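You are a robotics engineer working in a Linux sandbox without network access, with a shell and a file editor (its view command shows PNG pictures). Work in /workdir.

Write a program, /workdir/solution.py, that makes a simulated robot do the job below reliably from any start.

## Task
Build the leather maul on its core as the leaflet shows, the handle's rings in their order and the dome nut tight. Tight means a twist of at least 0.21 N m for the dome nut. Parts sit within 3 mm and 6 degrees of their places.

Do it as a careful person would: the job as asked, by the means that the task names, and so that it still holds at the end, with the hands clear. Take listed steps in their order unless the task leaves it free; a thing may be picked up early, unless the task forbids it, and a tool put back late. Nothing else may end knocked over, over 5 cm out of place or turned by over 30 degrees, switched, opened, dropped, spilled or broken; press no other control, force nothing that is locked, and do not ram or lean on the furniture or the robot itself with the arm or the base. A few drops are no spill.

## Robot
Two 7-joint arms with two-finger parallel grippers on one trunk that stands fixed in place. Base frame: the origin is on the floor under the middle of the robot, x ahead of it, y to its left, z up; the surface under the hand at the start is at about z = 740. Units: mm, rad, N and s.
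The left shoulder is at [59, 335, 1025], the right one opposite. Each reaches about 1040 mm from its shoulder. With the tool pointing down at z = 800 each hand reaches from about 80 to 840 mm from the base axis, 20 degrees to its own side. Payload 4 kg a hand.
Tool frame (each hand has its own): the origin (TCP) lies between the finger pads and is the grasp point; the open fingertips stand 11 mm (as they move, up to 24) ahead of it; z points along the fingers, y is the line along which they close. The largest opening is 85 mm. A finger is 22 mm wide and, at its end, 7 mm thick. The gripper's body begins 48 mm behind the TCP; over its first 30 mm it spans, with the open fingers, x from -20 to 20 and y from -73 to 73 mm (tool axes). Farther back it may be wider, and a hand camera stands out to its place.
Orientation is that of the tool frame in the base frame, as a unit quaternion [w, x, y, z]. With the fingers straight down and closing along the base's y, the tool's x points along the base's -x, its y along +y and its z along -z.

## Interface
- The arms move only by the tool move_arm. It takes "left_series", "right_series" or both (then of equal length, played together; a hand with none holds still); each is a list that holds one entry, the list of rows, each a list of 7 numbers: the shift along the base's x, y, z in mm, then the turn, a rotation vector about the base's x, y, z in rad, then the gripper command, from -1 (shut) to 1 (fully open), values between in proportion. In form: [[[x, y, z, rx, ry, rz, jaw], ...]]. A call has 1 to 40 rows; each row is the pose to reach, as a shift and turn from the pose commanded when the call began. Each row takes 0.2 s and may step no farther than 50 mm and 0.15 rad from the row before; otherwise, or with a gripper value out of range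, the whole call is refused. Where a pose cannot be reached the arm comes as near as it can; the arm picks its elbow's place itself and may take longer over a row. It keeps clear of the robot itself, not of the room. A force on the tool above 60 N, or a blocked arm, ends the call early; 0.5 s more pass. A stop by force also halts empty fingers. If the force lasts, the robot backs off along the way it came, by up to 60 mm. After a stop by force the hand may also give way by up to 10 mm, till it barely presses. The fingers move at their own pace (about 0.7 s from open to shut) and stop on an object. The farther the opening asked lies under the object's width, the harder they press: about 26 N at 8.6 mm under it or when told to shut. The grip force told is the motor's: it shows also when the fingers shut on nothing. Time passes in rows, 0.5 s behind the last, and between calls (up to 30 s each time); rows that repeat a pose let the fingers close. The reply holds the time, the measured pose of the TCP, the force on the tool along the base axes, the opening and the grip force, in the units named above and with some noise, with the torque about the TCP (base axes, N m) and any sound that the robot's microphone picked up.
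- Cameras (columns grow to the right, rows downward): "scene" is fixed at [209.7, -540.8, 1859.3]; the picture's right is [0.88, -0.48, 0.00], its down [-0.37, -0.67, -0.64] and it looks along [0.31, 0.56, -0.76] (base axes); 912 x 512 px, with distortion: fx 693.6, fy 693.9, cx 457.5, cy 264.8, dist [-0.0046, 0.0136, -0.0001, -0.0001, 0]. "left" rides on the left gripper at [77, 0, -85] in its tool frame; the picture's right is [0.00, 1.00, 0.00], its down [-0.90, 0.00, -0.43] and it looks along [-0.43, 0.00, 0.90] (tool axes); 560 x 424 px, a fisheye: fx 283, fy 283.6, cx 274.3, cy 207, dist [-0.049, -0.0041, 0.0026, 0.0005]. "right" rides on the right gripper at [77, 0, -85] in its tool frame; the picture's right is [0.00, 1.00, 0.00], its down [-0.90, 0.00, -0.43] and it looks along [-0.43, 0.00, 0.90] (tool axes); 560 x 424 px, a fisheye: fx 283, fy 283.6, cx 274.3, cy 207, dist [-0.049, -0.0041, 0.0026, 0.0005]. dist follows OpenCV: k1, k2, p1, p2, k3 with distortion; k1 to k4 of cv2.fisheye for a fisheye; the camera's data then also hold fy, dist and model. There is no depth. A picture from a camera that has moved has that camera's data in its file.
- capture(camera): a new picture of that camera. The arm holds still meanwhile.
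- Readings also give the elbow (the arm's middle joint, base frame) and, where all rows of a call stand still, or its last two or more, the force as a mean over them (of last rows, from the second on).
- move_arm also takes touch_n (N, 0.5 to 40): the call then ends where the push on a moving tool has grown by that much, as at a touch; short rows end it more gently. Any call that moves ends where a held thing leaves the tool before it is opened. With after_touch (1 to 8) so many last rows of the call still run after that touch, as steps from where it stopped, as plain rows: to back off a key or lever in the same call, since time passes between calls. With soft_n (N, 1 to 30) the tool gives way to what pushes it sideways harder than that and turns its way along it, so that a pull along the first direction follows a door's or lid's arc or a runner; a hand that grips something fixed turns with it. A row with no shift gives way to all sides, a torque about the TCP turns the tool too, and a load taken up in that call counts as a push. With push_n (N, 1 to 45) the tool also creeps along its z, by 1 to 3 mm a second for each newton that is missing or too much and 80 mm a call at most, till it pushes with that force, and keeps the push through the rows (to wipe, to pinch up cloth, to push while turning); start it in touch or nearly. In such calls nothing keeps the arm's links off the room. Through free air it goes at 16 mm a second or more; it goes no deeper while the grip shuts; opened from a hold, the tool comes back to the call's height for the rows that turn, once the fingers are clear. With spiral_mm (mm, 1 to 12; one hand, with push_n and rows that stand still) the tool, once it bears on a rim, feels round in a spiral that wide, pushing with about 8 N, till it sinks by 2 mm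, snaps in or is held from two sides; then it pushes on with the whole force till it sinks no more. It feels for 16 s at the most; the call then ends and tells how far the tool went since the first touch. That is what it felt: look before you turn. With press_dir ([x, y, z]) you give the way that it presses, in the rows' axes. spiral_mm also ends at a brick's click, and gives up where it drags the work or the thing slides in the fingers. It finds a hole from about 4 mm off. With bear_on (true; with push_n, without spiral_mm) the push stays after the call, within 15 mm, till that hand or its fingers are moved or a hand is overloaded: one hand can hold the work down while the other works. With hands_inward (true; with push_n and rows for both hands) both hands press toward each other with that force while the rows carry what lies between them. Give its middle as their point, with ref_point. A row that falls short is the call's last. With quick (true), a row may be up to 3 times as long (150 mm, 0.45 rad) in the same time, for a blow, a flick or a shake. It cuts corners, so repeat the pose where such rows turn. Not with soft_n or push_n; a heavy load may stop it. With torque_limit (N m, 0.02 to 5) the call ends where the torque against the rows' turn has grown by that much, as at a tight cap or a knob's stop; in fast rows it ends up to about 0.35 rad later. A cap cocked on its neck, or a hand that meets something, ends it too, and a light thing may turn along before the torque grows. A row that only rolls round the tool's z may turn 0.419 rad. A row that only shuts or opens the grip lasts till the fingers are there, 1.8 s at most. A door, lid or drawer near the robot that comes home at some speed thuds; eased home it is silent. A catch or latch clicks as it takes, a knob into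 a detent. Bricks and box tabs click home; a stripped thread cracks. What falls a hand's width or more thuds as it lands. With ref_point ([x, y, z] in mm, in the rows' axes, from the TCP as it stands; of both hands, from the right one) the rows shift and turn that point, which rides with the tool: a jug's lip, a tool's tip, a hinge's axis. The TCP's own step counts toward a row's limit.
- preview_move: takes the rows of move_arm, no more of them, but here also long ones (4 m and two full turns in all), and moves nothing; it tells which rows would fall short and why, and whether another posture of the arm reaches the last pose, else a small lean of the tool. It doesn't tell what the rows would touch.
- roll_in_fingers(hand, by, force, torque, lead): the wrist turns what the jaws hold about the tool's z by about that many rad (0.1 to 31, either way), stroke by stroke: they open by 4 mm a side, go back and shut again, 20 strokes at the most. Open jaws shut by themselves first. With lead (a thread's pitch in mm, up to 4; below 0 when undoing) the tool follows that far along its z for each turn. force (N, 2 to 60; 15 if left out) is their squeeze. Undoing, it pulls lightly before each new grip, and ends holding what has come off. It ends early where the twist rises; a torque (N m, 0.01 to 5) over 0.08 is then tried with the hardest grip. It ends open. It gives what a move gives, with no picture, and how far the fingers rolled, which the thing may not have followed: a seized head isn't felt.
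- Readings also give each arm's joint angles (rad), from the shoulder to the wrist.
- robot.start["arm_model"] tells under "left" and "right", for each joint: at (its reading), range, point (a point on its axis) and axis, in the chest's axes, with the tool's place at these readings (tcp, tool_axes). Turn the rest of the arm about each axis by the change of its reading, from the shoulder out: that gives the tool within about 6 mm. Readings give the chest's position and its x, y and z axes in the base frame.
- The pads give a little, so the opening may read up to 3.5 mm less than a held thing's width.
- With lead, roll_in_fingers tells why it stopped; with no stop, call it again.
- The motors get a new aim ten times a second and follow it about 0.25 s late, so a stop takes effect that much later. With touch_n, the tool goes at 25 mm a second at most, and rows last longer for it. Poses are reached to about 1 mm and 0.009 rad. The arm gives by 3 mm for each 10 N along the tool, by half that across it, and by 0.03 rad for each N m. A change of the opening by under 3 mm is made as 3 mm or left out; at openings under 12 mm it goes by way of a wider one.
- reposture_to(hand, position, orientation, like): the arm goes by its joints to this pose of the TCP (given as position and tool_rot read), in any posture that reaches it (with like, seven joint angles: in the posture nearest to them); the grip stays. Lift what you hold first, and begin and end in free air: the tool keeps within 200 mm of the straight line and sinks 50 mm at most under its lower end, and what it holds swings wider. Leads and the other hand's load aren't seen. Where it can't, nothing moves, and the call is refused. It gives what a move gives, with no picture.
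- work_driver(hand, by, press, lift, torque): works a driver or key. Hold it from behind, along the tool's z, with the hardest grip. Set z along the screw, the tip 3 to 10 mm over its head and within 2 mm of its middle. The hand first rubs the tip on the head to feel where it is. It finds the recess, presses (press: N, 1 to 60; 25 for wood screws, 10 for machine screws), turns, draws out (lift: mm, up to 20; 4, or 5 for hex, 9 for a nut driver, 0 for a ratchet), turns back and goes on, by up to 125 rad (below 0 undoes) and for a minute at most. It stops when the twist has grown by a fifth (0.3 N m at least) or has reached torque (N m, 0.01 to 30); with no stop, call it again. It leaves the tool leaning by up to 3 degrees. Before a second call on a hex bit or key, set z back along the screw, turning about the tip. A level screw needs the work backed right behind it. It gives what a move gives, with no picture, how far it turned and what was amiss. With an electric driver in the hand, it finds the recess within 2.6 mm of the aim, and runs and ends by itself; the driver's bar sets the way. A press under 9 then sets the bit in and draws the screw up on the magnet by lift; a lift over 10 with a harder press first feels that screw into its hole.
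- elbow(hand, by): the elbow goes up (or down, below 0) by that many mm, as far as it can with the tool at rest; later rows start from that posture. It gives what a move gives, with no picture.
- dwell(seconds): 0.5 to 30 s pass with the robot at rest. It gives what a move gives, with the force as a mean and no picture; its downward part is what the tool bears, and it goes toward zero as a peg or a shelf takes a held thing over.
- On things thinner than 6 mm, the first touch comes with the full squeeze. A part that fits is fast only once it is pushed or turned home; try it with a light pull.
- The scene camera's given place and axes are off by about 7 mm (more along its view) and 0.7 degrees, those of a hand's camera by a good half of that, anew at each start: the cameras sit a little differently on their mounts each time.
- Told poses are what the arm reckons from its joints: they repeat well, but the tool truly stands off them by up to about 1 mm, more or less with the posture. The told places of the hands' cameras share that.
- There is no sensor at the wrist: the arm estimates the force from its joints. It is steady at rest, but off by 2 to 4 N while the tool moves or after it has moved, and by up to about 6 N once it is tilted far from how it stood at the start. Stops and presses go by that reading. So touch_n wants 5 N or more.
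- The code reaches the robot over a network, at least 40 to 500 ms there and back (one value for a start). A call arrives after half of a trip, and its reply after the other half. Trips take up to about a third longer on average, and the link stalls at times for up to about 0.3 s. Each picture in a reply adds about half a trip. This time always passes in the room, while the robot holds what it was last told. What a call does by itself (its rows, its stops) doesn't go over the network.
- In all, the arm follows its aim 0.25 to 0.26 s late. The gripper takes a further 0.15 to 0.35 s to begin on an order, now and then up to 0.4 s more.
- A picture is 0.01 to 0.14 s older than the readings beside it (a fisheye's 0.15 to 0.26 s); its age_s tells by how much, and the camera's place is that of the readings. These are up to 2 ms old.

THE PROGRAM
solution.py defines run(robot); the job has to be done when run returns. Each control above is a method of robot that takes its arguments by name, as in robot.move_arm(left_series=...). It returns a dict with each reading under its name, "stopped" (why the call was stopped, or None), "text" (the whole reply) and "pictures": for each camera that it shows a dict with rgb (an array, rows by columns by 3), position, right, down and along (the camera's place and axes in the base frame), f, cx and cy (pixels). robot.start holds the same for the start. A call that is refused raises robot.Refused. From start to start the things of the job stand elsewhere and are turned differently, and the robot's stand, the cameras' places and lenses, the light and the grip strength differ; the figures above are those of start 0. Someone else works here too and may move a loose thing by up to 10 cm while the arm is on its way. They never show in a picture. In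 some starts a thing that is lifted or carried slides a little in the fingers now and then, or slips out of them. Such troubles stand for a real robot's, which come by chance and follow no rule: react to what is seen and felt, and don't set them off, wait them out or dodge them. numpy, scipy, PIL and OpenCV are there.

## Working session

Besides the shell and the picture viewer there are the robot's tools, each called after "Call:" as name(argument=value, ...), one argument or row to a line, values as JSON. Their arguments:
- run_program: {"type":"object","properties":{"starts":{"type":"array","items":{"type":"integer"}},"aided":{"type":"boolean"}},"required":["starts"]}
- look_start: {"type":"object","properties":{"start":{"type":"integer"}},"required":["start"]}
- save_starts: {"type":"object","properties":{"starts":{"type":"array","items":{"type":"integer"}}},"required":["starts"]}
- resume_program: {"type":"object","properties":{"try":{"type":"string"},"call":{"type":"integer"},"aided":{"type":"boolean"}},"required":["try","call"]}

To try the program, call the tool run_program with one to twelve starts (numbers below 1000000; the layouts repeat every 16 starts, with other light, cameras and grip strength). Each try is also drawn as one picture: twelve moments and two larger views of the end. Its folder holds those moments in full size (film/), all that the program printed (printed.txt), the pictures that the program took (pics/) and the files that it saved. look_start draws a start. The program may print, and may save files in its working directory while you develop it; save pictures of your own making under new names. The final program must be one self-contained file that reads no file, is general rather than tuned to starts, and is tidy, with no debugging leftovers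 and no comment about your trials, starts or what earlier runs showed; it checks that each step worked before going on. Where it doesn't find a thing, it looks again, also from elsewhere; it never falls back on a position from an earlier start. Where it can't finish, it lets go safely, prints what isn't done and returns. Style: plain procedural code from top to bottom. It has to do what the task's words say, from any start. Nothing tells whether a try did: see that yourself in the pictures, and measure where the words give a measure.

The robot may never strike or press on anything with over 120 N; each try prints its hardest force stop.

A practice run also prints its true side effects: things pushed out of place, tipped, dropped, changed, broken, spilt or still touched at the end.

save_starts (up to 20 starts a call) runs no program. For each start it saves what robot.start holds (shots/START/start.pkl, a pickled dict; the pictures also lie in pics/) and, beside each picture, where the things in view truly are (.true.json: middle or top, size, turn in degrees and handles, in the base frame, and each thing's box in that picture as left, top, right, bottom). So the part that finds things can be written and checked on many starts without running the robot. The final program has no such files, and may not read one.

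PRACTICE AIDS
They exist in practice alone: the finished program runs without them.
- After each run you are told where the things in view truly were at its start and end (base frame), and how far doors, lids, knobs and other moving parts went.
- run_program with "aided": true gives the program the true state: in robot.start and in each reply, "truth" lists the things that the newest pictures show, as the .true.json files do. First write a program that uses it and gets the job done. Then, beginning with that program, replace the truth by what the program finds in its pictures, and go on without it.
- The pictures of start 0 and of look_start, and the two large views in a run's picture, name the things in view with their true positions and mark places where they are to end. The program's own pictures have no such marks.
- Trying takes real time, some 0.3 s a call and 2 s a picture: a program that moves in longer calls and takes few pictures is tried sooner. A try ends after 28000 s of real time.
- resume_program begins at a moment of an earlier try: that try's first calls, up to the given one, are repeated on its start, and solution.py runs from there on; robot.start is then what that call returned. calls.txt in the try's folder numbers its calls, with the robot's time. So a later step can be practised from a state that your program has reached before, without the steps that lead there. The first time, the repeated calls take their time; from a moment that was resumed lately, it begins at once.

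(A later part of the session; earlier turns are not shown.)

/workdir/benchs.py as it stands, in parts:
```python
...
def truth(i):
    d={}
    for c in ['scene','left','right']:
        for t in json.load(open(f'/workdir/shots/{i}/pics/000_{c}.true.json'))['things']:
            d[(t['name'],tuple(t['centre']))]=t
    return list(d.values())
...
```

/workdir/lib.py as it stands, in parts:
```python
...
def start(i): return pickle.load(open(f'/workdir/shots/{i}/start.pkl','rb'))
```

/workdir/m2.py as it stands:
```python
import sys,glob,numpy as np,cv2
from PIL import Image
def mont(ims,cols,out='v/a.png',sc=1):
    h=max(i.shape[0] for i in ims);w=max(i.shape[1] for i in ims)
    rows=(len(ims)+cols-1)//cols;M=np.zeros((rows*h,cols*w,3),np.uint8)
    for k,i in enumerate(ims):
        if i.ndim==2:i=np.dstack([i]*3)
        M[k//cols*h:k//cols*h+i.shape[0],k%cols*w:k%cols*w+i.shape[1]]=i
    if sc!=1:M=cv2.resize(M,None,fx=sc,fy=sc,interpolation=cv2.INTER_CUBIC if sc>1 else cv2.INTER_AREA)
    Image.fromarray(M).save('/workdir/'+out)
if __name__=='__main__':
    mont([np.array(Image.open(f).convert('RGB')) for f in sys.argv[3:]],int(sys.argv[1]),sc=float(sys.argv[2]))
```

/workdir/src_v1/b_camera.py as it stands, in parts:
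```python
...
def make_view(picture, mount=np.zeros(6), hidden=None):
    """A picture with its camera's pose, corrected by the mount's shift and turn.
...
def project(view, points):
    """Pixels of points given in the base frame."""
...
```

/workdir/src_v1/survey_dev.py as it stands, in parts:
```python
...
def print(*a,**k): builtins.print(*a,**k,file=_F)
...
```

```bash
cd /workdir && for d in runs/019_start{2,5,6}; do echo "== $d"; grep -E 'in hand|left the tool.*F|> grasp|missed' $d/dbg.txt | sed -e 's/array//g' | cut -c1-260 | awk '/> grasp/{printf "\n%s %s %s ",$1,$5,$(NF-1);next}{printf " || %s",$0}' ; echo; done | cut -c1-330 | head -60
```

```text
== runs/019_start2

[37 ('head', 24. 
[53 ('head', 24.  || [63 141s] in hand head (([-0.52,  0.17]), 0.72) (([-0.56,  0.2 ]), 1.0)
[71 ('guard', 24.  || [80 188s] in hand guard (([-0.18, -0.4 ]), 0.79) (([-0.28, -0.41]), 1.0)
[88 ('black', 24.  || [97 225s] in hand black (([-0.91,  0.65]), 0.72) (([-1.03,  0.65]), 0.85)
[105 ('red', 24.  || [113 270s]     move_arm {} | stopped in row 4 (left hand): the held thing left the tool; the commanded pose is now the measured one F [-1.8, 1.1, -0.3] gap 0.0 z [481.7, 369.9, 877.3]
[125 ('red', 24.  || [133 314s] in hand red (([-1.5 ,  0.12]), 0.69) (([-1.43,  0.16]), 0.9)
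[141 ('beige', 24.  || [150 357s] in hand beige (([1.02, 0.29]), 0.68) (([1.08, 0.38]), 0.96)
[158 ('brown', 24.  || [169 400s] in hand brown (([0.35, 0.44]), 0.57) (([0.07, 0.45]), 0.89)
[176 ('brown', 24.  || [185 439s] in hand brown (([2.55, 0.45]), 0.53) (([2.15, 0.56]), 0.9)
[192 ('beige', 24.  || [201 473s] in hand beige (([0.95, 0.27]), 0.81) (([1.06, 0.35]), 1.0)
[209 ('red', 24. 
[225 ('red', 24. 
[239 ('red', 24. 
[252 ('red', 24. 
[267 ('red', 24. 
[281 ('red', 24. 
[298 ('red', 24. 
[311 ('red', 24. 
== runs/019_start5

[33 ('black', 0.  || [41 72s] MISHAP the fingers missed the black part
[53 ('head', 24.  || [61 104s] in hand head (([ 1.29, -0.58]), 0.81) (([ 1.21, -0.55]), 1.0)
[69 ('guard', 24.  || [78 149s] in hand guard (([ 1.96, -0.92]), 0.79) (([ 1.81, -0.97]), 1.0)
[85 ('black', 24.  || [95 184s] in hand black (([ 1.73, -1.18]), 0.6) (([ 1.39, -1.39]), 0.76)
[102 ('red', 24.  || [113 217s] in hand red (([ 0.89, -0.9 ]), 0.54) (([ 0.41, -0.96]), 0.78)
[120 ('beige', 24.  || [129 248s] in hand beige (([ 0.28, -0.73]), 0.67) (([ 0.5 , -0.69]), 1.0)
[136 ('brown', 24.  || [145 280s] in hand brown (([ 2.51, -0.96]), 0.72) (([ 2.33, -0.95]), 0.83)
[152 ('brown', 24.  || [160 309s]     move_arm {} | heard: thud stopped in row 6 (left hand): the held thing left the tool; the commanded pose is now the measured one F [-2.2, 0.3, 2.1] gap 0.0 z [568.0, 153.6, 979.3]
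[175 ('brown', 24.  || [185 345s] in hand brown (([ 0.54, -0.82]), 0.62) (([ 0.29, -0.91]), 0.81)
[192 ('beige', 24.  || [201 376s]     move_arm {} | stopped in row 3 (left hand): the held thing left the tool; the commanded pose is now the measured one F [-0.9, -0.1, 0.6] gap 0.0 z [460.4, 141.9, 860.3]
[212 ('beige', 24.  || [222 410s] in hand beige (([1.47, 0.02]), 0.46) (([ 1.11, -0.01]), 1.0)
[229 ('red', 24.  || [240 441s] in hand red (([ 0.25, -0.99]), 0.56) (([-0.17, -1.06]), 0.75)
[247 ('black', 24.  || [259 472s] in hand black (([-2.4 , -0.23]), 0.61) (([-2.76, -0.35]), 0.76)
[266 ('pommel', 24.  || [278 508s] in hand pommel (([ 0.05, -0.75]), 0.79) (([ 0.08, -0.73]), 1.0)
[288 ('nut', 12. 
== runs/019_start6

[36 ('head', 24.  || [44 80s] in hand head (([-0.41, -1.94]), 0.79) (([-0.55, -1.98]), 1.0)
[52 ('guard', 24.  || [60 120s]     move_arm {} | heard: thud stopped in row 3 (left hand): the held thing left the tool; the commanded pose is now the measured one F [-1.0, -0.9, -1.3] gap 0.0 z [754.3, 337.2, 907.7]
[69 ('guard', 24.  || [75 144s] MISHAP the fingers missed the guard part
[88 ('guard', 24.  || [94 178s] MISHAP the fingers missed the guard part
[106 ('guard', 24.  || [115 210s] in hand guard (([ 0.01, -1.42]), 0.85) (([-0.08, -1.52]), 0.99)
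[122 ('black', 24.  || [133 244s] in hand black (([-0.63, -1.09]), 0.61) (([-0.98, -1.25]), 0.78)
[140 ('red', 24.  || [151 278s] in hand red (([ 0.4 , -1.44]), 0.61) (([ 0.1, -1.5]), 0.76)
[159 ('beige', 24.  || [168 309s] in hand beige (([ 0.29, -1.94]), 0.43) (([ 0.08, -1.85]), 1.0)
[176 ('brown', 24.  || [187 350s] in hand brown (([ 1.05, -2.05]), 0.82) (([ 0.82, -2.01]), 0.88)
[194 ('brown', 24.  || [204 382s] in hand brown (([ 0.85, -1.87]), 0.74) (([ 0.58, -1.85]), 0.86)
[212 ('beige', 24.  || [221 411s] in hand beige (([ 0.27, -1.63]), 0.46) (([-0.04, -1.54]), 1.0)
[228 ('red', 24.  || [237 461s] in hand red (([ 0.84, -2.23]), 0.61) (([ 0.61, -2.22]), 0.79)
[244 ('black', 24.  || [253 500s] in hand black (([-1.16, -1.24]), 0.6) (([-1.52, -1.3 ]), 0.78)
[260 ('pommel', 24.  || [270 529s] in hand pommel (([-0.62, -1.81]), 0.9) (([-0.68, -1.77]), 1.0)
[276 ('nut', 12. 
```

```bash
cd /workdir && cat > rp.py <<'EOF'
import pickle,zlib,sys
def replies(run): return pickle.loads(zlib.decompress(open(f'/workdir/runs/{run}/replies.z','rb').read()))
if __name__=='__main__':
    R=replies(sys.argv[1]);key=sys.argv[4]
    for n in range(int(sys.argv[2]),int(sys.argv[3])+1):
        nm,r=R[n]
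        print(n,nm,r.get('time'),r.get('left_position'),r.get('left_finger_gap'),r.get('left_contact_force'),(r.get('stopped') or '')[:60],[(t['centre'],t['tilt'],t['yaw']) for t in r.get('truth',[]) if key in t['name']])
EOF
python rp.py 019_start6 58 112 guard | awk 'NR<=3 || (NR>=13 && NR<=21) || (NR>=32 && NR<=38) || NR>=50'; grep -A1 -E '> grasp \(.(guard)' runs/019_start6/dbg.txt | cut -c1-200; python rp.py 019_start5 34 42 black;  grep -E '> grasp \(.(black)' runs/019_start5/dbg.txt | cut -c1-200
```

```text
58 move_arm 116.3 [754.2, 337.7, 767.1] 40.7 [-0.3, 0.0, -1.8]  [([762.0, 340.0, 744.0], 0, 180.0)]
59 move_arm 118.1 [753.9, 337.4, 836.6] 40.7 [-0.5, -0.9, -3.9]  [([761.0, 339.0, 813.0], 0, 180.0)]
60 move_arm 119.6 [754.3, 337.2, 907.7] 0.0 [-1.0, -0.9, -1.3] stopped in row 3 (left hand): the held thing left the tool;  [([786.0, 389.0, 749.0], 168, 153.0)]
70 move_arm 134.4 [782.9, 385.7, 836.9] 58.5 [-0.1, 0.5, -1.7]  [([788.0, 389.0, 744.0], 180, 143.0)]
71 capture None None None None  [([788.0, 389.0, 744.0], 180, 143.0)]
72 move_arm 135.8 [784.0, 382.8, 821.6] 58.5 [-1.2, 1.3, -2.9]  [([788.0, 389.0, 744.0], 180, 143.0)]
73 move_arm 138.8 [784.5, 382.6, 766.6] 58.5 [-2.2, 0.3, -2.4]  [([788.0, 389.0, 744.0], 180, 143.0)]
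74 move_arm 141.6 [786.0, 383.5, 773.0] 0.0 [-1.2, 0.6, 3.9]  [([804.0, 388.0, 744.0], 180, 147.0)]
75 move_arm 144.0 [786.0, 383.2, 773.0] 58.1 [-0.9, 0.2, -2.6]  [([804.0, 388.0, 744.0], 180, 147.0)]
76 move_arm 146.0 [784.7, 383.1, 823.5] 58.1 [-1.9, -0.5, -3.3]  [([804.0, 388.0, 744.0], 180, 147.0)]
77 reposture_to 147.6 [784.3, 383.6, 823.5] 58.1 [-1.0, 0.9, -2.5]  [([804.0, 388.0, 744.0], 180, 147.0)]
78 move_arm 150.7 [443.1, 258.7, 1030.1] 84.7 [-0.7, -0.3, -1.3]  [([804.0, 388.0, 744.0], 180, 147.0)]
89 move_arm 169.5 [796.3, 388.0, 836.1] 58.1 [-2.6, -1.1, -1.8]  [([804.0, 388.0, 744.0], 180, 147.0)]
90 capture None None None None  [([804.0, 388.0, 744.0], 180, 147.0)]
91 move_arm 170.9 [796.8, 388.4, 821.6] 58.1 [-1.5, -0.5, 0.0]  [([804.0, 388.0, 744.0], 180, 147.0)]
92 move_arm 173.9 [796.9, 388.6, 766.1] 58.1 [-1.2, -1.5, 0.0]  [([804.0, 388.0, 744.0], 180, 147.0)]
93 move_arm 175.7 [798.5, 388.1, 773.0] 0.0 [-2.6, -0.9, 5.6]  [([812.0, 383.0, 744.0], 180, 153.0)]
94 move_arm 178.3 [798.5, 388.2, 773.0] 58.1 [-1.2, -1.2, -0.2]  [([812.0, 382.0, 744.0], 180, 154.0)]
95 move_arm 180.3 [796.9, 388.4, 823.0] 58.1 [-1.8, -0.3, -3.7]  [([812.0, 382.0, 744.0], 180, 154.0)]
107 move_arm 198.2 [805.0, 379.8, 836.5] 58.1 [-1.9, -0.8, -1.3]  [([812.0, 382.0, 744.0], 180, 154.0)]
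108 capture None None None None  [([812.0, 382.0, 744.0], 180, 154.0)]
109 move_arm 199.7 [805.5, 380.2, 821.5] 58.1 [-1.4, -1.8, -1.7]  [([812.0, 382.0, 744.0], 180, 154.0)]
110 move_arm 202.6 [805.8, 380.2, 766.4] 58.1 [-1.7, 0.1, -1.1]  [([812.0, 382.0, 744.0], 180, 154.0)]
111 move_arm 204.4 [805.8, 380.2, 766.8] 40.7 [-2.0, 0.0, -1.2]  [([812.0, 381.0, 744.0], 180, 154.0)]
112 move_arm 206.2 [805.4, 380.1, 836.9] 40.7 [-1.4, -0.7, -4.6]  [([812.0, 381.0, 814.0], 180, 154.0)]
[52 106s] > grasp ('guard', array([758.12, 340.17, 747.89])) [754.16 338.66 766.73  20.84  24.  ]
[60 120s]     move_arm {} | heard: thud stopped in row 3 (left hand): the held thing left the tool; the commanded pose is now the measured one F [-1.0, -0.9, -1.3] gap 0.0 z [754.3, 337.2, 907.7]
--
[69 130s] > grasp ('guard', array([785.57, 389.34, 747.89])) [783.12 385.88 766.73  54.68  24.  ]
[75 144s] MISHAP the fingers missed the guard part
--
[88 165s] > grasp ('guard', array([800.38, 386.79, 747.89])) [796.17 387.2  766.73  -5.61  24.  ]
[94 178s] MISHAP the fingers missed the guard part
--
[106 194s] > grasp ('guard', array([808.71, 380.13, 747.89])) [804.6  379.12 766.73  13.84  24.  ]
[115 210s] in hand guard (array([ 0.01, -1.42]), 0.85) (array([-0.08, -1.52]), 0.99)
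34 move_arm 60.4 [604.6, 137.1, 1073.5] 42.0 [-2.0, -0.3, 1.4]  [([598.0, 88.0, 746.0], 0, -112.0), ([715.0, 149.0, 746.0], 0, -164.0)]
35 move_arm 62.4 [715.4, 147.4, 904.2] 42.0 [0.8, 0.5, 0.7]  [([598.0, 88.0, 746.0], 0, -112.0), ([715.0, 149.0, 746.0], 0, -164.0)]
36 move_arm 63.6 [715.3, 147.6, 834.5] 42.0 [-0.6, 1.4, 0.4]  [([598.0, 88.0, 746.0], 0, -112.0), ([715.0, 149.0, 746.0], 0, -164.0)]
37 capture None None None None  [([598.0, 88.0, 746.0], 0, -112.0), ([715.0, 149.0, 746.0], 0, -164.0)]
38 move_arm 65.1 [715.7, 147.4, 818.8] 42.0 [-1.6, 0.1, 0.9]  [([598.0, 88.0, 746.0], 0, -112.0), ([715.0, 149.0, 746.0], 0, -164.0)]
39 move_arm 68.1 [715.4, 147.3, 764.0] 42.0 [-1.9, 0.5, 2.1]  [([598.0, 88.0, 746.0], 0, -112.0), ([734.0, 53.0, 746.0], 0, -165.0)]
40 move_arm 69.9 [715.4, 147.3, 764.1] 0.0 [-1.8, 0.5, 2.1]  [([598.0, 88.0, 746.0], 0, -112.0), ([734.0, 53.0, 746.0], 0, -165.0)]
41 move_arm 72.1 [715.4, 147.3, 764.1] 41.6 [-1.8, 0.5, 2.1]  [([598.0, 88.0, 746.0], 0, -112.0), ([734.0, 53.0, 746.0], 0, -165.0)]
42 move_arm 74.1 [715.7, 147.1, 814.4] 41.6 [-0.8, 0.6, 1.6]  [([598.0, 88.0, 746.0], 0, -112.0), ([734.0, 53.0, 746.0], 0, -165.0)]
[33 58s] > grasp ('black', array([715.18, 148.17, 750.25])) [715.18 148.17 764.33 -15.52   0.  ]
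[85 166s] > grasp ('black', array([598.28,  87.04, 750.25])) [597.06  82.25 766.68  75.69  24.  ]
[247 454s] > grasp ('black', array([734.17,  52.45, 750.25])) [729.99  55.1  766.68 -32.39  24.  ]
```

```bash
cd /workdir && cat > gr.py <<'EOF'
import sys,re,numpy as np
from rp import replies
from scipy.spatial.transform import Rotation
np.set_printoptions(precision=1,suppress=True,linewidth=200)
KEY={'head':'maul head','guard':'guard','pommel':'pommel','nut':'dome'}
def rel(r,key):
    w,x,y,z=r['left_tool_rot'];R=Rotation.from_quat([x,y,z,w]).as_matrix();p=np.array(r['left_position'])
    ts=[t for t in r.get('truth',[]) if key in t['name']]
    if not ts: return None
    t=min(ts,key=lambda t:np.linalg.norm(t['centre']-p));d=t['centre']-p
    y=R[:,1];h=np.array([-y[1],y[0],0])
    return np.array([d@h,-d@y,d[2]]),t['tilt']
for run in sys.argv[1:]:
    R=replies(run);print('==',run)
    for l in open(f'runs/{run}/dbg.txt'):
        m=re.match(r"\[(\d+) \d+s\] > grasp \('(\w+)'",l)
        if not m: continue
        n,kind=int(m[1]),m[2];key=KEY.get(kind,kind+' leather')
        k=next((k for k in range(n+1,min(n+10,len(R))) if R[k][1].get('left_finger_force',0)>15),None)
        if k is None: continue
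        out=[]
        for j in range(k,min(k+6,len(R))):
            r=R[j][1]
            if 'left_position' not in r: break
            x=rel(r,key);out.append('%s t%d g%.1f'%(x[0],x[1],r['left_finger_gap']) if x else '?')
            if r['left_finger_gap']<3: out.append('DROP');break
        print(k,kind,'F',R[k][1]['left_finger_force'],out[0],'->',*(out[-3:] if 'DROP' in out else out[-1:]))
EOF
python gr.py 019_start1 019_start2 019_start5 019_start6
```

```text
== 019_start1
41 head F 34.5 [  3.2   0.8 -33.2] t0 g53.6 -> [  2.6   0.9 -33.5] t0 g53.6
58 guard F 35.2 [  4.4   0.5 -22.6] t0 g40.7 -> [  4.4   0.7 -22.5] t0 g40.7
76 black F 34.3 [  4.6   0.8 -21.7] t0 g26.0 -> [  5.8   0.7 -22. ] t0 g26.0
93 red F 34.9 [  5.5   0.9 -22. ] t0 g28.8 -> [  5.9   0.7 -21.8] t0 g28.8
111 beige F 34.8 [  4.    0.2 -21.4] t0 g31.6 -> [  3.5   1.  -21.5] t0 g31.2
130 brown F 35.3 [  4.4   1.2 -20.1] t0 g34.9 -> [  4.8   0.8 -20.2] t0 g34.9
147 brown F 35.0 [  6.4  -0.7 -20.3] t0 g34.9 -> [  6.4   0.  -20.7] t0 g34.9
163 beige F 34.9 [  4.1   0.2 -20.9] t0 g32.1 -> [  4.    0.5 -20.7] t0 g32.1
179 red F 34.7 [  5.   -0.3 -21.2] t0 g28.8 -> [  3.8   0.6 -21.4] t0 g28.8
195 black F 35.2 [  4.7   0.9 -21. ] t0 g26.0 -> [  4.4   0.5 -21.3] t0 g26.0
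212 pommel F 34.2 [  4.6   0.6 -21.1] t0 g35.6 -> [  4.9   0.8 -21.2] t0 g35.6
231 nut F 34.7 [  1.1  -0.1 -15.8] t0 g28.8 -> [  1.2   0.1 -15.4] t0 g28.8
== 019_start2
58 head F 23.3 [  3.1  -0.8 -34.2] t0 g52.4 -> [  3.8  -0.4 -34.3] t0 g52.4
77 guard F 23.8 [  2.9  -0.7 -22.4] t0 g40.5 -> [  3.   -0.  -23.2] t0 g40.5
94 black F 23.5 [  4.   -0.1 -21.7] t0 g26.0 -> [  4.3   0.1 -21.9] t0 g26.0
111 red F 23.1 [  4.9  -0.6 -21.8] t0 g28.1 -> [  4.7   0.  -21.3] t0 g28.1 [   6.3    1.6 -122.3] t90 g0.0 DROP
130 red F 24.1 [  6.4   0.4 -21.5] t0 g28.4 -> [  4.3  -0.3 -18. ] t1 g28.1
147 beige F 23.7 [  6.9   0.6 -21.4] t0 g31.6 -> [  5.7  -0.5 -21.1] t0 g31.3
164 brown F 23.4 [  4.2   0.5 -21.2] t0 g34.0 -> [  4.1  -0.5 -21.3] t0 g34.0
182 brown F 23.8 [  6.3   0.1 -20.9] t0 g34.3 -> [  6.2  -0.6 -21.2] t0 g34.3
198 beige F 24.2 [  5.9   0.  -21.7] t0 g32.0 -> [  5.5  -0.1 -21.3] t1 g32.0
== 019_start5
40 black F 35.3 [ 43.1 -86.  -18.1] t0 g0.0 -> [ 43.1 -86.  -18.1] t0 g0.0 DROP
58 head F 43.7 [  4.7  -1.  -32.4] t0 g52.8 -> [  5.1   0.1 -32.1] t0 g52.8
75 guard F 43.4 [  6.1  -0.8 -21.7] t0 g40.8 -> [  6.3   0.3 -21.8] t0 g40.8
91 black F 44.0 [  5.3  -0.8 -20.3] t0 g25.6 -> [  6.   -0.2 -20.5] t0 g25.6
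108 red F 44.1 [  4.8  -0.6 -20.6] t0 g28.3 -> [  4.8  -0.  -20.2] t0 g28.3
126 beige F 43.9 [  3.7  -1.3 -19.3] t0 g32.0 -> [  4.6  -0.2 -19.7] t0 g32.0
142 brown F 43.8 [  5.6  -1.3 -19.4] t0 g34.8 -> [  7.1   0.2 -18.8] t0 g34.8
158 brown F 43.8 [  5.2  -0.8 -19.5] t0 g34.8 -> [  4.3  -0.9 -18.9] t0 g34.8 [ 71.6   2.7 -91.3] t0 g0.0 DROP
181 brown F 43.4 [  4.9  -0.7 -19.3] t0 g34.5 -> [  4.6  -0.3 -19.4] t1 g34.1
199 beige F 43.8 [  4.9   0.5 -19.9] t0 g31.6 -> [  4.3  -0.1 -19.9] t0 g31.6 [   8.8   -8.3 -114.3] t0 g0.0 DROP
219 beige F 43.0 [  4.9  -1.1 -19.9] t0 g31.6 -> [  6.   -0.2 -19.6] t0 g31.6
235 red F 43.8 [  4.2  -0.1 -20.9] t0 g28.9 -> [  3.4   0.3 -21.4] t0 g28.9
254 black F 43.9 [  4.9   0.9 -21.6] t0 g25.2 -> [  3.7  -0.1 -18.3] t3 g25.2
273 pommel F 43.4 [  4.2   0.6 -19.2] t0 g34.8 -> [  3.3  -0.2 -23.8] t2 g34.8
295 nut F 44.0 [  2.4   1.1 -16.9] t0 g28.9 -> [  1.4   0.6 -16.3] t1 g28.3
== 019_start6
41 head F 24.0 [  4.4   0.3 -35.2] t0 g53.6 -> [  4.1  -0.7 -35.1] t0 g53.6
58 guard F 23.7 [  8.1  -0.7 -23.1] t0 g40.7 -> [  7.2  -1.1 -23.6] t0 g40.7 [  48.1   36.6 -158.7] t168 g0.0 DROP
111 guard F 23.8 [  6.2  -0.5 -22.8] t180 g40.7 -> [  5.8   0.3 -23. ] t180 g40.7
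128 black F 23.5 [  6.4  -0.3 -22. ] t0 g25.9 -> [  5.3  -0.1 -21.9] t0 g25.9
147 red F 23.8 [  6.9  -0.8 -22.7] t0 g28.9 -> [  7.   -0.1 -22.8] t1 g28.9
165 beige F 23.9 [  6.5  -0.7 -21.8] t0 g30.7 -> [  6.7  -0.9 -21.5] t0 g30.7
183 brown F 24.0 [  6.6  -0.5 -22. ] t0 g34.8 -> [  6.8  -0.3 -22.4] t0 g34.8
200 brown F 23.9 [  7.4  -0.6 -21.7] t0 g34.8 -> [  7.2  -0.4 -21.6] t1 g34.8
218 beige F 23.4 [  7.7  -0.8 -21.5] t0 g30.7 -> [  7.4  -0.2 -21.1] t0 g30.7
234 red F 23.8 [  7.3  -0.8 -22.2] t0 g28.1 -> [  7.5  -0.2 -22.1] t0 g28.1
250 black F 23.4 [  4.5  -0.1 -22.8] t0 g25.5 -> [  6.   -0.2 -22.2] t0 g25.5
266 pommel F 23.5 [  6.9  -0.8 -22. ] t0 g35.5 -> [  5.4  -0.5 -22.5] t0 g35.5
282 nut F 24.0 [  4.7  -0.7 -18.3] t0 g28.1 -> [  4.1  -0.6 -18. ] t0 g28.1
```

```bash
cd /workdir && cat > vv.py <<'EOF'
import pickle,sys,numpy as np,cv2
from m2 import mont
exec(''.join(open(f'src/{f}.py').read() for f in ('a_head','b_camera','c_arm','d_see','e_plan')))
def load(run):
    d=pickle.load(open(f'runs/{run}/log.pkl','rb'));return Record(**d['job']),d['log']
def crop(e,job,p,half_mm,size=240):
    v=make_view(e['picture'],job.mount);p=np.array(p,float);u=project(v,p);h=half_mm*283/np.linalg.norm(p-v.position)
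    s=size/2/h
    M=np.array([[s,0,size/2-s*u[0]],[0,s,size/2-s*u[1]]])
    return cv2.warpAffine(e['picture']['rgb'],M,(size,size),flags=cv2.INTER_CUBIC)
def tr(e,key): return [t for t in e['truth'] if key in t['name']]
EOF
python - <<'EOF'
exec(open('/workdir/vv.py').read())
ims=[]
job,L=load('019_start6')
for n in (54,55,56,71,108,115):
    for e in L:
        if e['n']==n: ims.append(crop(e,job,tr(e,'guard')[0]['centre'],35))
for e in L:
    if e['tag'][-2] in('sight_part','measure_in_hand') and len(e['built'])==10: ims.append(crop(e,job,tr(e,'pommel')[0]['centre'],35))
for e in L:
    if e['tag'][-2] in('sight_part',) and len(e['built'])==11: ims.append(crop(e,job,tr(e,'dome')[0]['centre'],35))
job,L=load('019_start2')
for e in L:
    if 114<=e['n']<=124 or e['n'] in range(209,213) or e['n'] in range(225,228):
        t=[t for t in tr(e,'red leather') if t['tilt']>45]
        if t: ims.append(crop(e,job,t[0]['centre'],35))
mont(ims,5)
EOF
```

```text
(no output)
```

View /workdir/v/a.png

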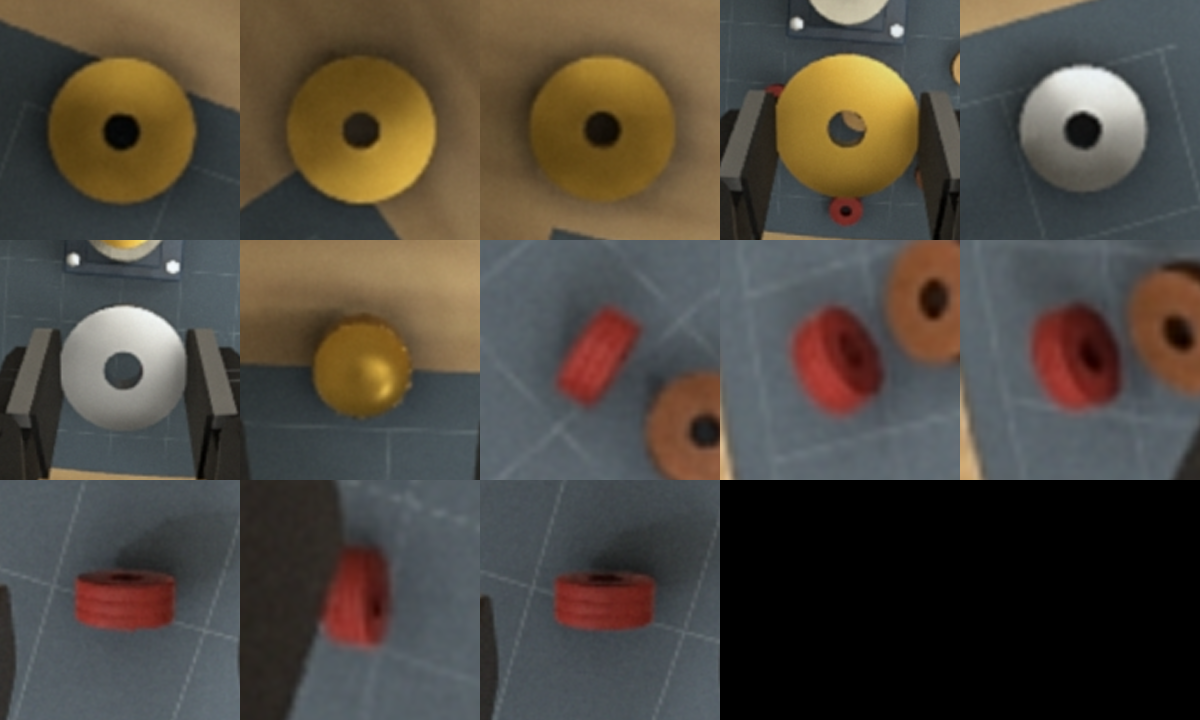

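```bash
cd /workdir && ls v | head -50; ls runs/019_start1/film | head -20; python - <<'EOF'
exec(open('/workdir/vv.py').read())
job,L=load('019_start6')
best=[]
for e in L[:12]:
    t=tr(e,'maul leaflet')
    print(e['n'],e['tag'],e['pose'].round(),[x['centre'] for x in t])
EOF
```

```text
a.png
b.png
c.png
flange.png
scene0.png
scene1.png
scene2.png
scene3.png
tip.png
00_0s.png
01_32s.png
02_61s.png
03_99s.png
04_131s.png
05_169s.png
06_216s.png
07_272s.png
08_340s.png
09_443s.png
10_578s.png
11_759s.png
6 ['g', 'get_ready', 'look_round', 'look'] [ 476.  270. 1030.   13.   24.] []
9 ['g', 'get_ready', 'look_round', 'look'] [ 475.   65. 1031.  -11.   24.] []
11 ['g', 'get_ready', 'look_round', 'look'] [ 654.   60. 1021.   -3.   24.] [[978.0, 162.0, 873.0]]
13 ['g', 'get_ready', 'look_round', 'look'] [ 655.  269. 1021.   15.   24.] [[978.0, 162.0, 873.0]]
16 ['g', 'get_ready', 'look_round', 'look'] [ 625.  187. 1005.  -14.    0.] [[978.0, 162.0, 873.0]]
18 ['g', 'get_ready', 'look_round', 'look'] [ 618.  162. 1005.   81.    0.] [[978.0, 162.0, 873.0]]
21 ['g', 'get_ready', 'look_round', 'look'] [ 618.  184. 1005.  -81.    0.] [[978.0, 162.0, 873.0]]
24 ['g', 'get_ready', 'look_round', 'look'] [ 595.  203. 1001.    8.   24.] [[978.0, 162.0, 873.0]]
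27 ['g', 'get_ready', 'look_round', 'look'] [ 594.  128. 1001.    0.   24.] []
29 ['g', 'get_ready', 'find_tip', 'look'] [ 628.  169. 1005.    4.   24.] [[978.0, 162.0, 873.0]]
31 ['g', 'get_ready', 'find_tip', 'look'] [ 598.  195. 1005.    4.   24.] [[978.0, 162.0, 873.0]]
33 ['g', 'get_ready', 'find_tip', 'look'] [ 572.  164. 1005.    4.   24.] []
```

```bash
cd /workdir && python - <<'EOF'
exec(open('/workdir/vv.py').read())
import glob,json
from PIL import Image
# rectify the leaflet from start pictures, picking the sharpest view
best=[]
for f in glob.glob('shots/*/pics/*.true.json'):
    T=json.load(open(f));T=T if isinstance(T,list) else T.get('things',T)
    for t in T:
        if isinstance(t,dict) and t.get('name')=='maul leaflet':
            b=t.get('box') or t.get('box_px') or [v for k,v in t.items() if 'box' in k][0]
            best.append(((b[2]-b[0])*(b[3]-b[1]),f,b))
best.sort(reverse=True);print(best[:3])
f=best[0][1].replace('.true.json','.png');b=[int(x) for x in best[0][2]]
im=np.array(Image.open(f).convert('RGB'))[max(b[1],0):b[3],max(b[0],0):b[2]]
im2=np.array(Image.open('runs/019_start1/film/11_759s.png').convert('RGB'));print(im2.shape)
a=cv2.resize(im,None,fx=2.6,fy=2.6,interpolation=cv2.INTER_CUBIC)
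h,w=im2.shape[:2]
c=cv2.resize(im2[int(h*.35):int(h*.7),int(w*.52):int(w*.66)],None,fx=4,fy=4,interpolation=cv2.INTER_CUBIC)
H=max(a.shape[0],c.shape[0]);M=np.zeros((H,a.shape[1]+c.shape[1],3),np.uint8);M[:a.shape[0],:a.shape[1]]=a;M[:c.shape[0],a.shape[1]:]=c
Image.fromarray(M).save('v/a.png');print(M.shape)
EOF
```

```text
[]Traceback (most recent call last):
  File "<stdin>", line 13, in <module>
IndexError: list index out of range
```

View /workdir/v/a.png

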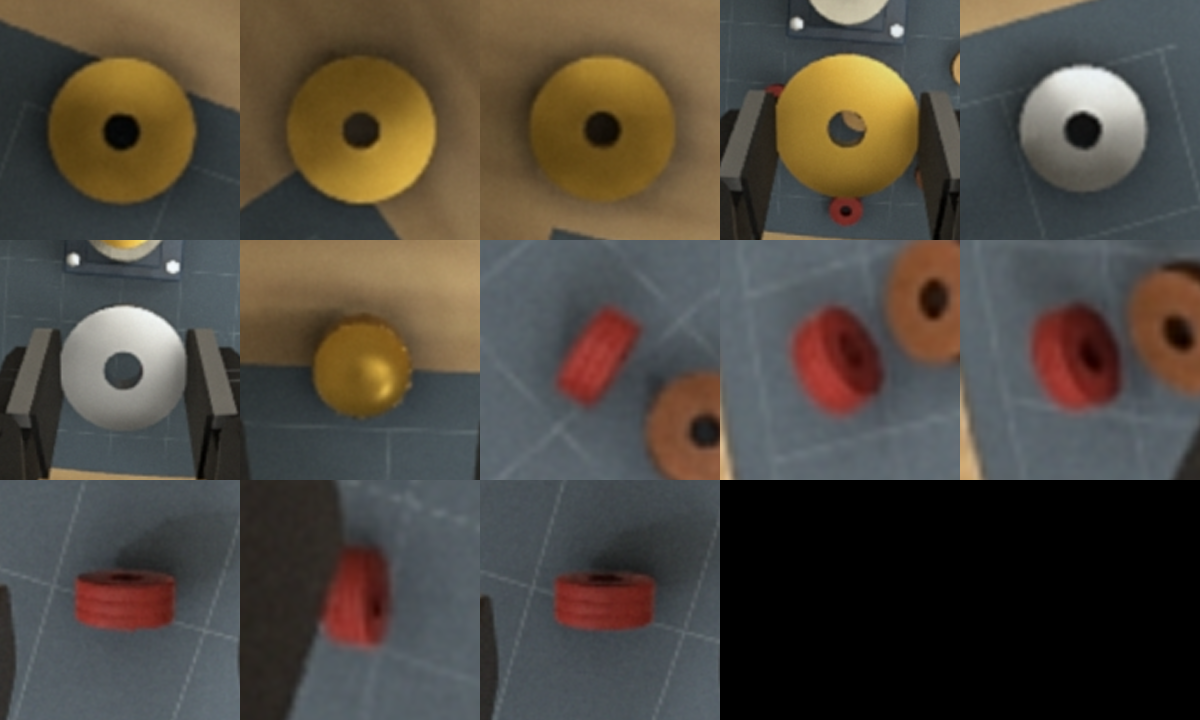

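```bash
cd /workdir && python - <<'EOF'
exec(open('/workdir/vv.py').read())
from PIL import Image
job,L=load('019_start6')
e=[e for e in L if e['n']==16][0]
a=crop(e,job,(950,162,850),170,760)
im2=np.array(Image.open('runs/019_start1/film/11_759s.png').convert('RGB'))
h,w=im2.shape[:2]
c=cv2.resize(im2[int(h*.35):int(h*.7),int(w*.52):int(w*.66)],None,fx=4,fy=4,interpolation=cv2.INTER_CUBIC)
H=max(a.shape[0],c.shape[0]);M=np.zeros((H,a.shape[1]+c.shape[1],3),np.uint8);M[:a.shape[0],:a.shape[1]]=a;M[:c.shape[0],a.shape[1]:]=c
Image.fromarray(M).save('v/a.png');print(M.shape)
EOF
```

```text
(760, 1120, 3)
```

View /workdir/v/a.png

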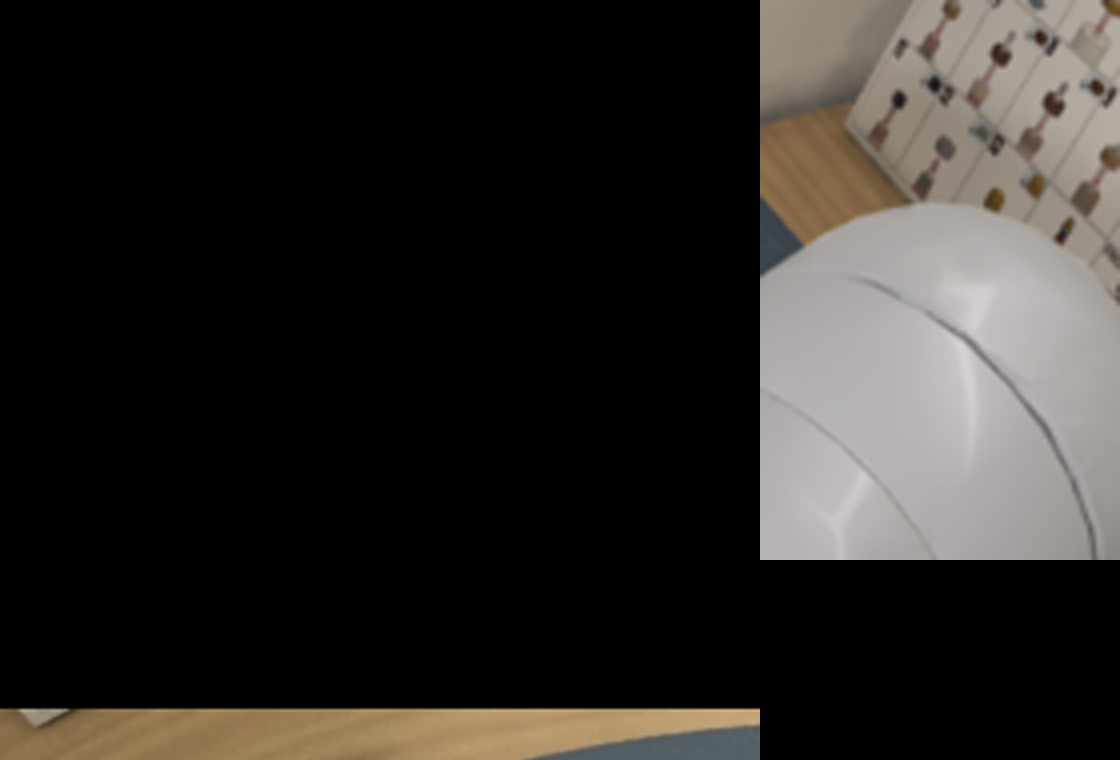

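```bash
cd /workdir && ls shots/4 runs/015_start4/film shots/pics 2>/dev/null | head -30; python - <<'EOF'
import numpy as np,cv2,glob
from PIL import Image
f=sorted(glob.glob('/workdir/runs/015_start4/film/*.png'))[-1]
im=np.array(Image.open(f).convert('RGB'));print(im.shape)
import pickle
st=pickle.load(open('/workdir/shots/4/start.pkl','rb'));sc=st['pictures']['scene']['rgb'];print(sc.shape)
a=cv2.resize(sc[100:460,640:912],None,fx=2.6,fy=2.6,interpolation=cv2.INTER_CUBIC)
h,w=im.shape[:2]
c=cv2.resize(im[int(h*.38):int(h*.68),int(w*.54):int(w*.64)],None,fx=7,fy=7,interpolation=cv2.INTER_CUBIC)
H=max(a.shape[0],c.shape[0]);M=np.zeros((H,a.shape[1]+c.shape[1],3),np.uint8);M[:a.shape[0],:a.shape[1]]=a;M[:c.shape[0],a.shape[1]:]=c
Image.fromarray(M).save('/workdir/v/a.png');print(M.shape)
EOF
```

```text
runs/015_start4/film:
00_0s.png
01_30s.png
02_56s.png
03_88s.png
04_119s.png
05_153s.png
06_207s.png
07_260s.png
08_324s.png
09_402s.png
10_557s.png
11_723s.png

shots/4:
pics
start.pkl
(400, 640, 3)
(512, 912, 3)
(936, 1155, 3)
```

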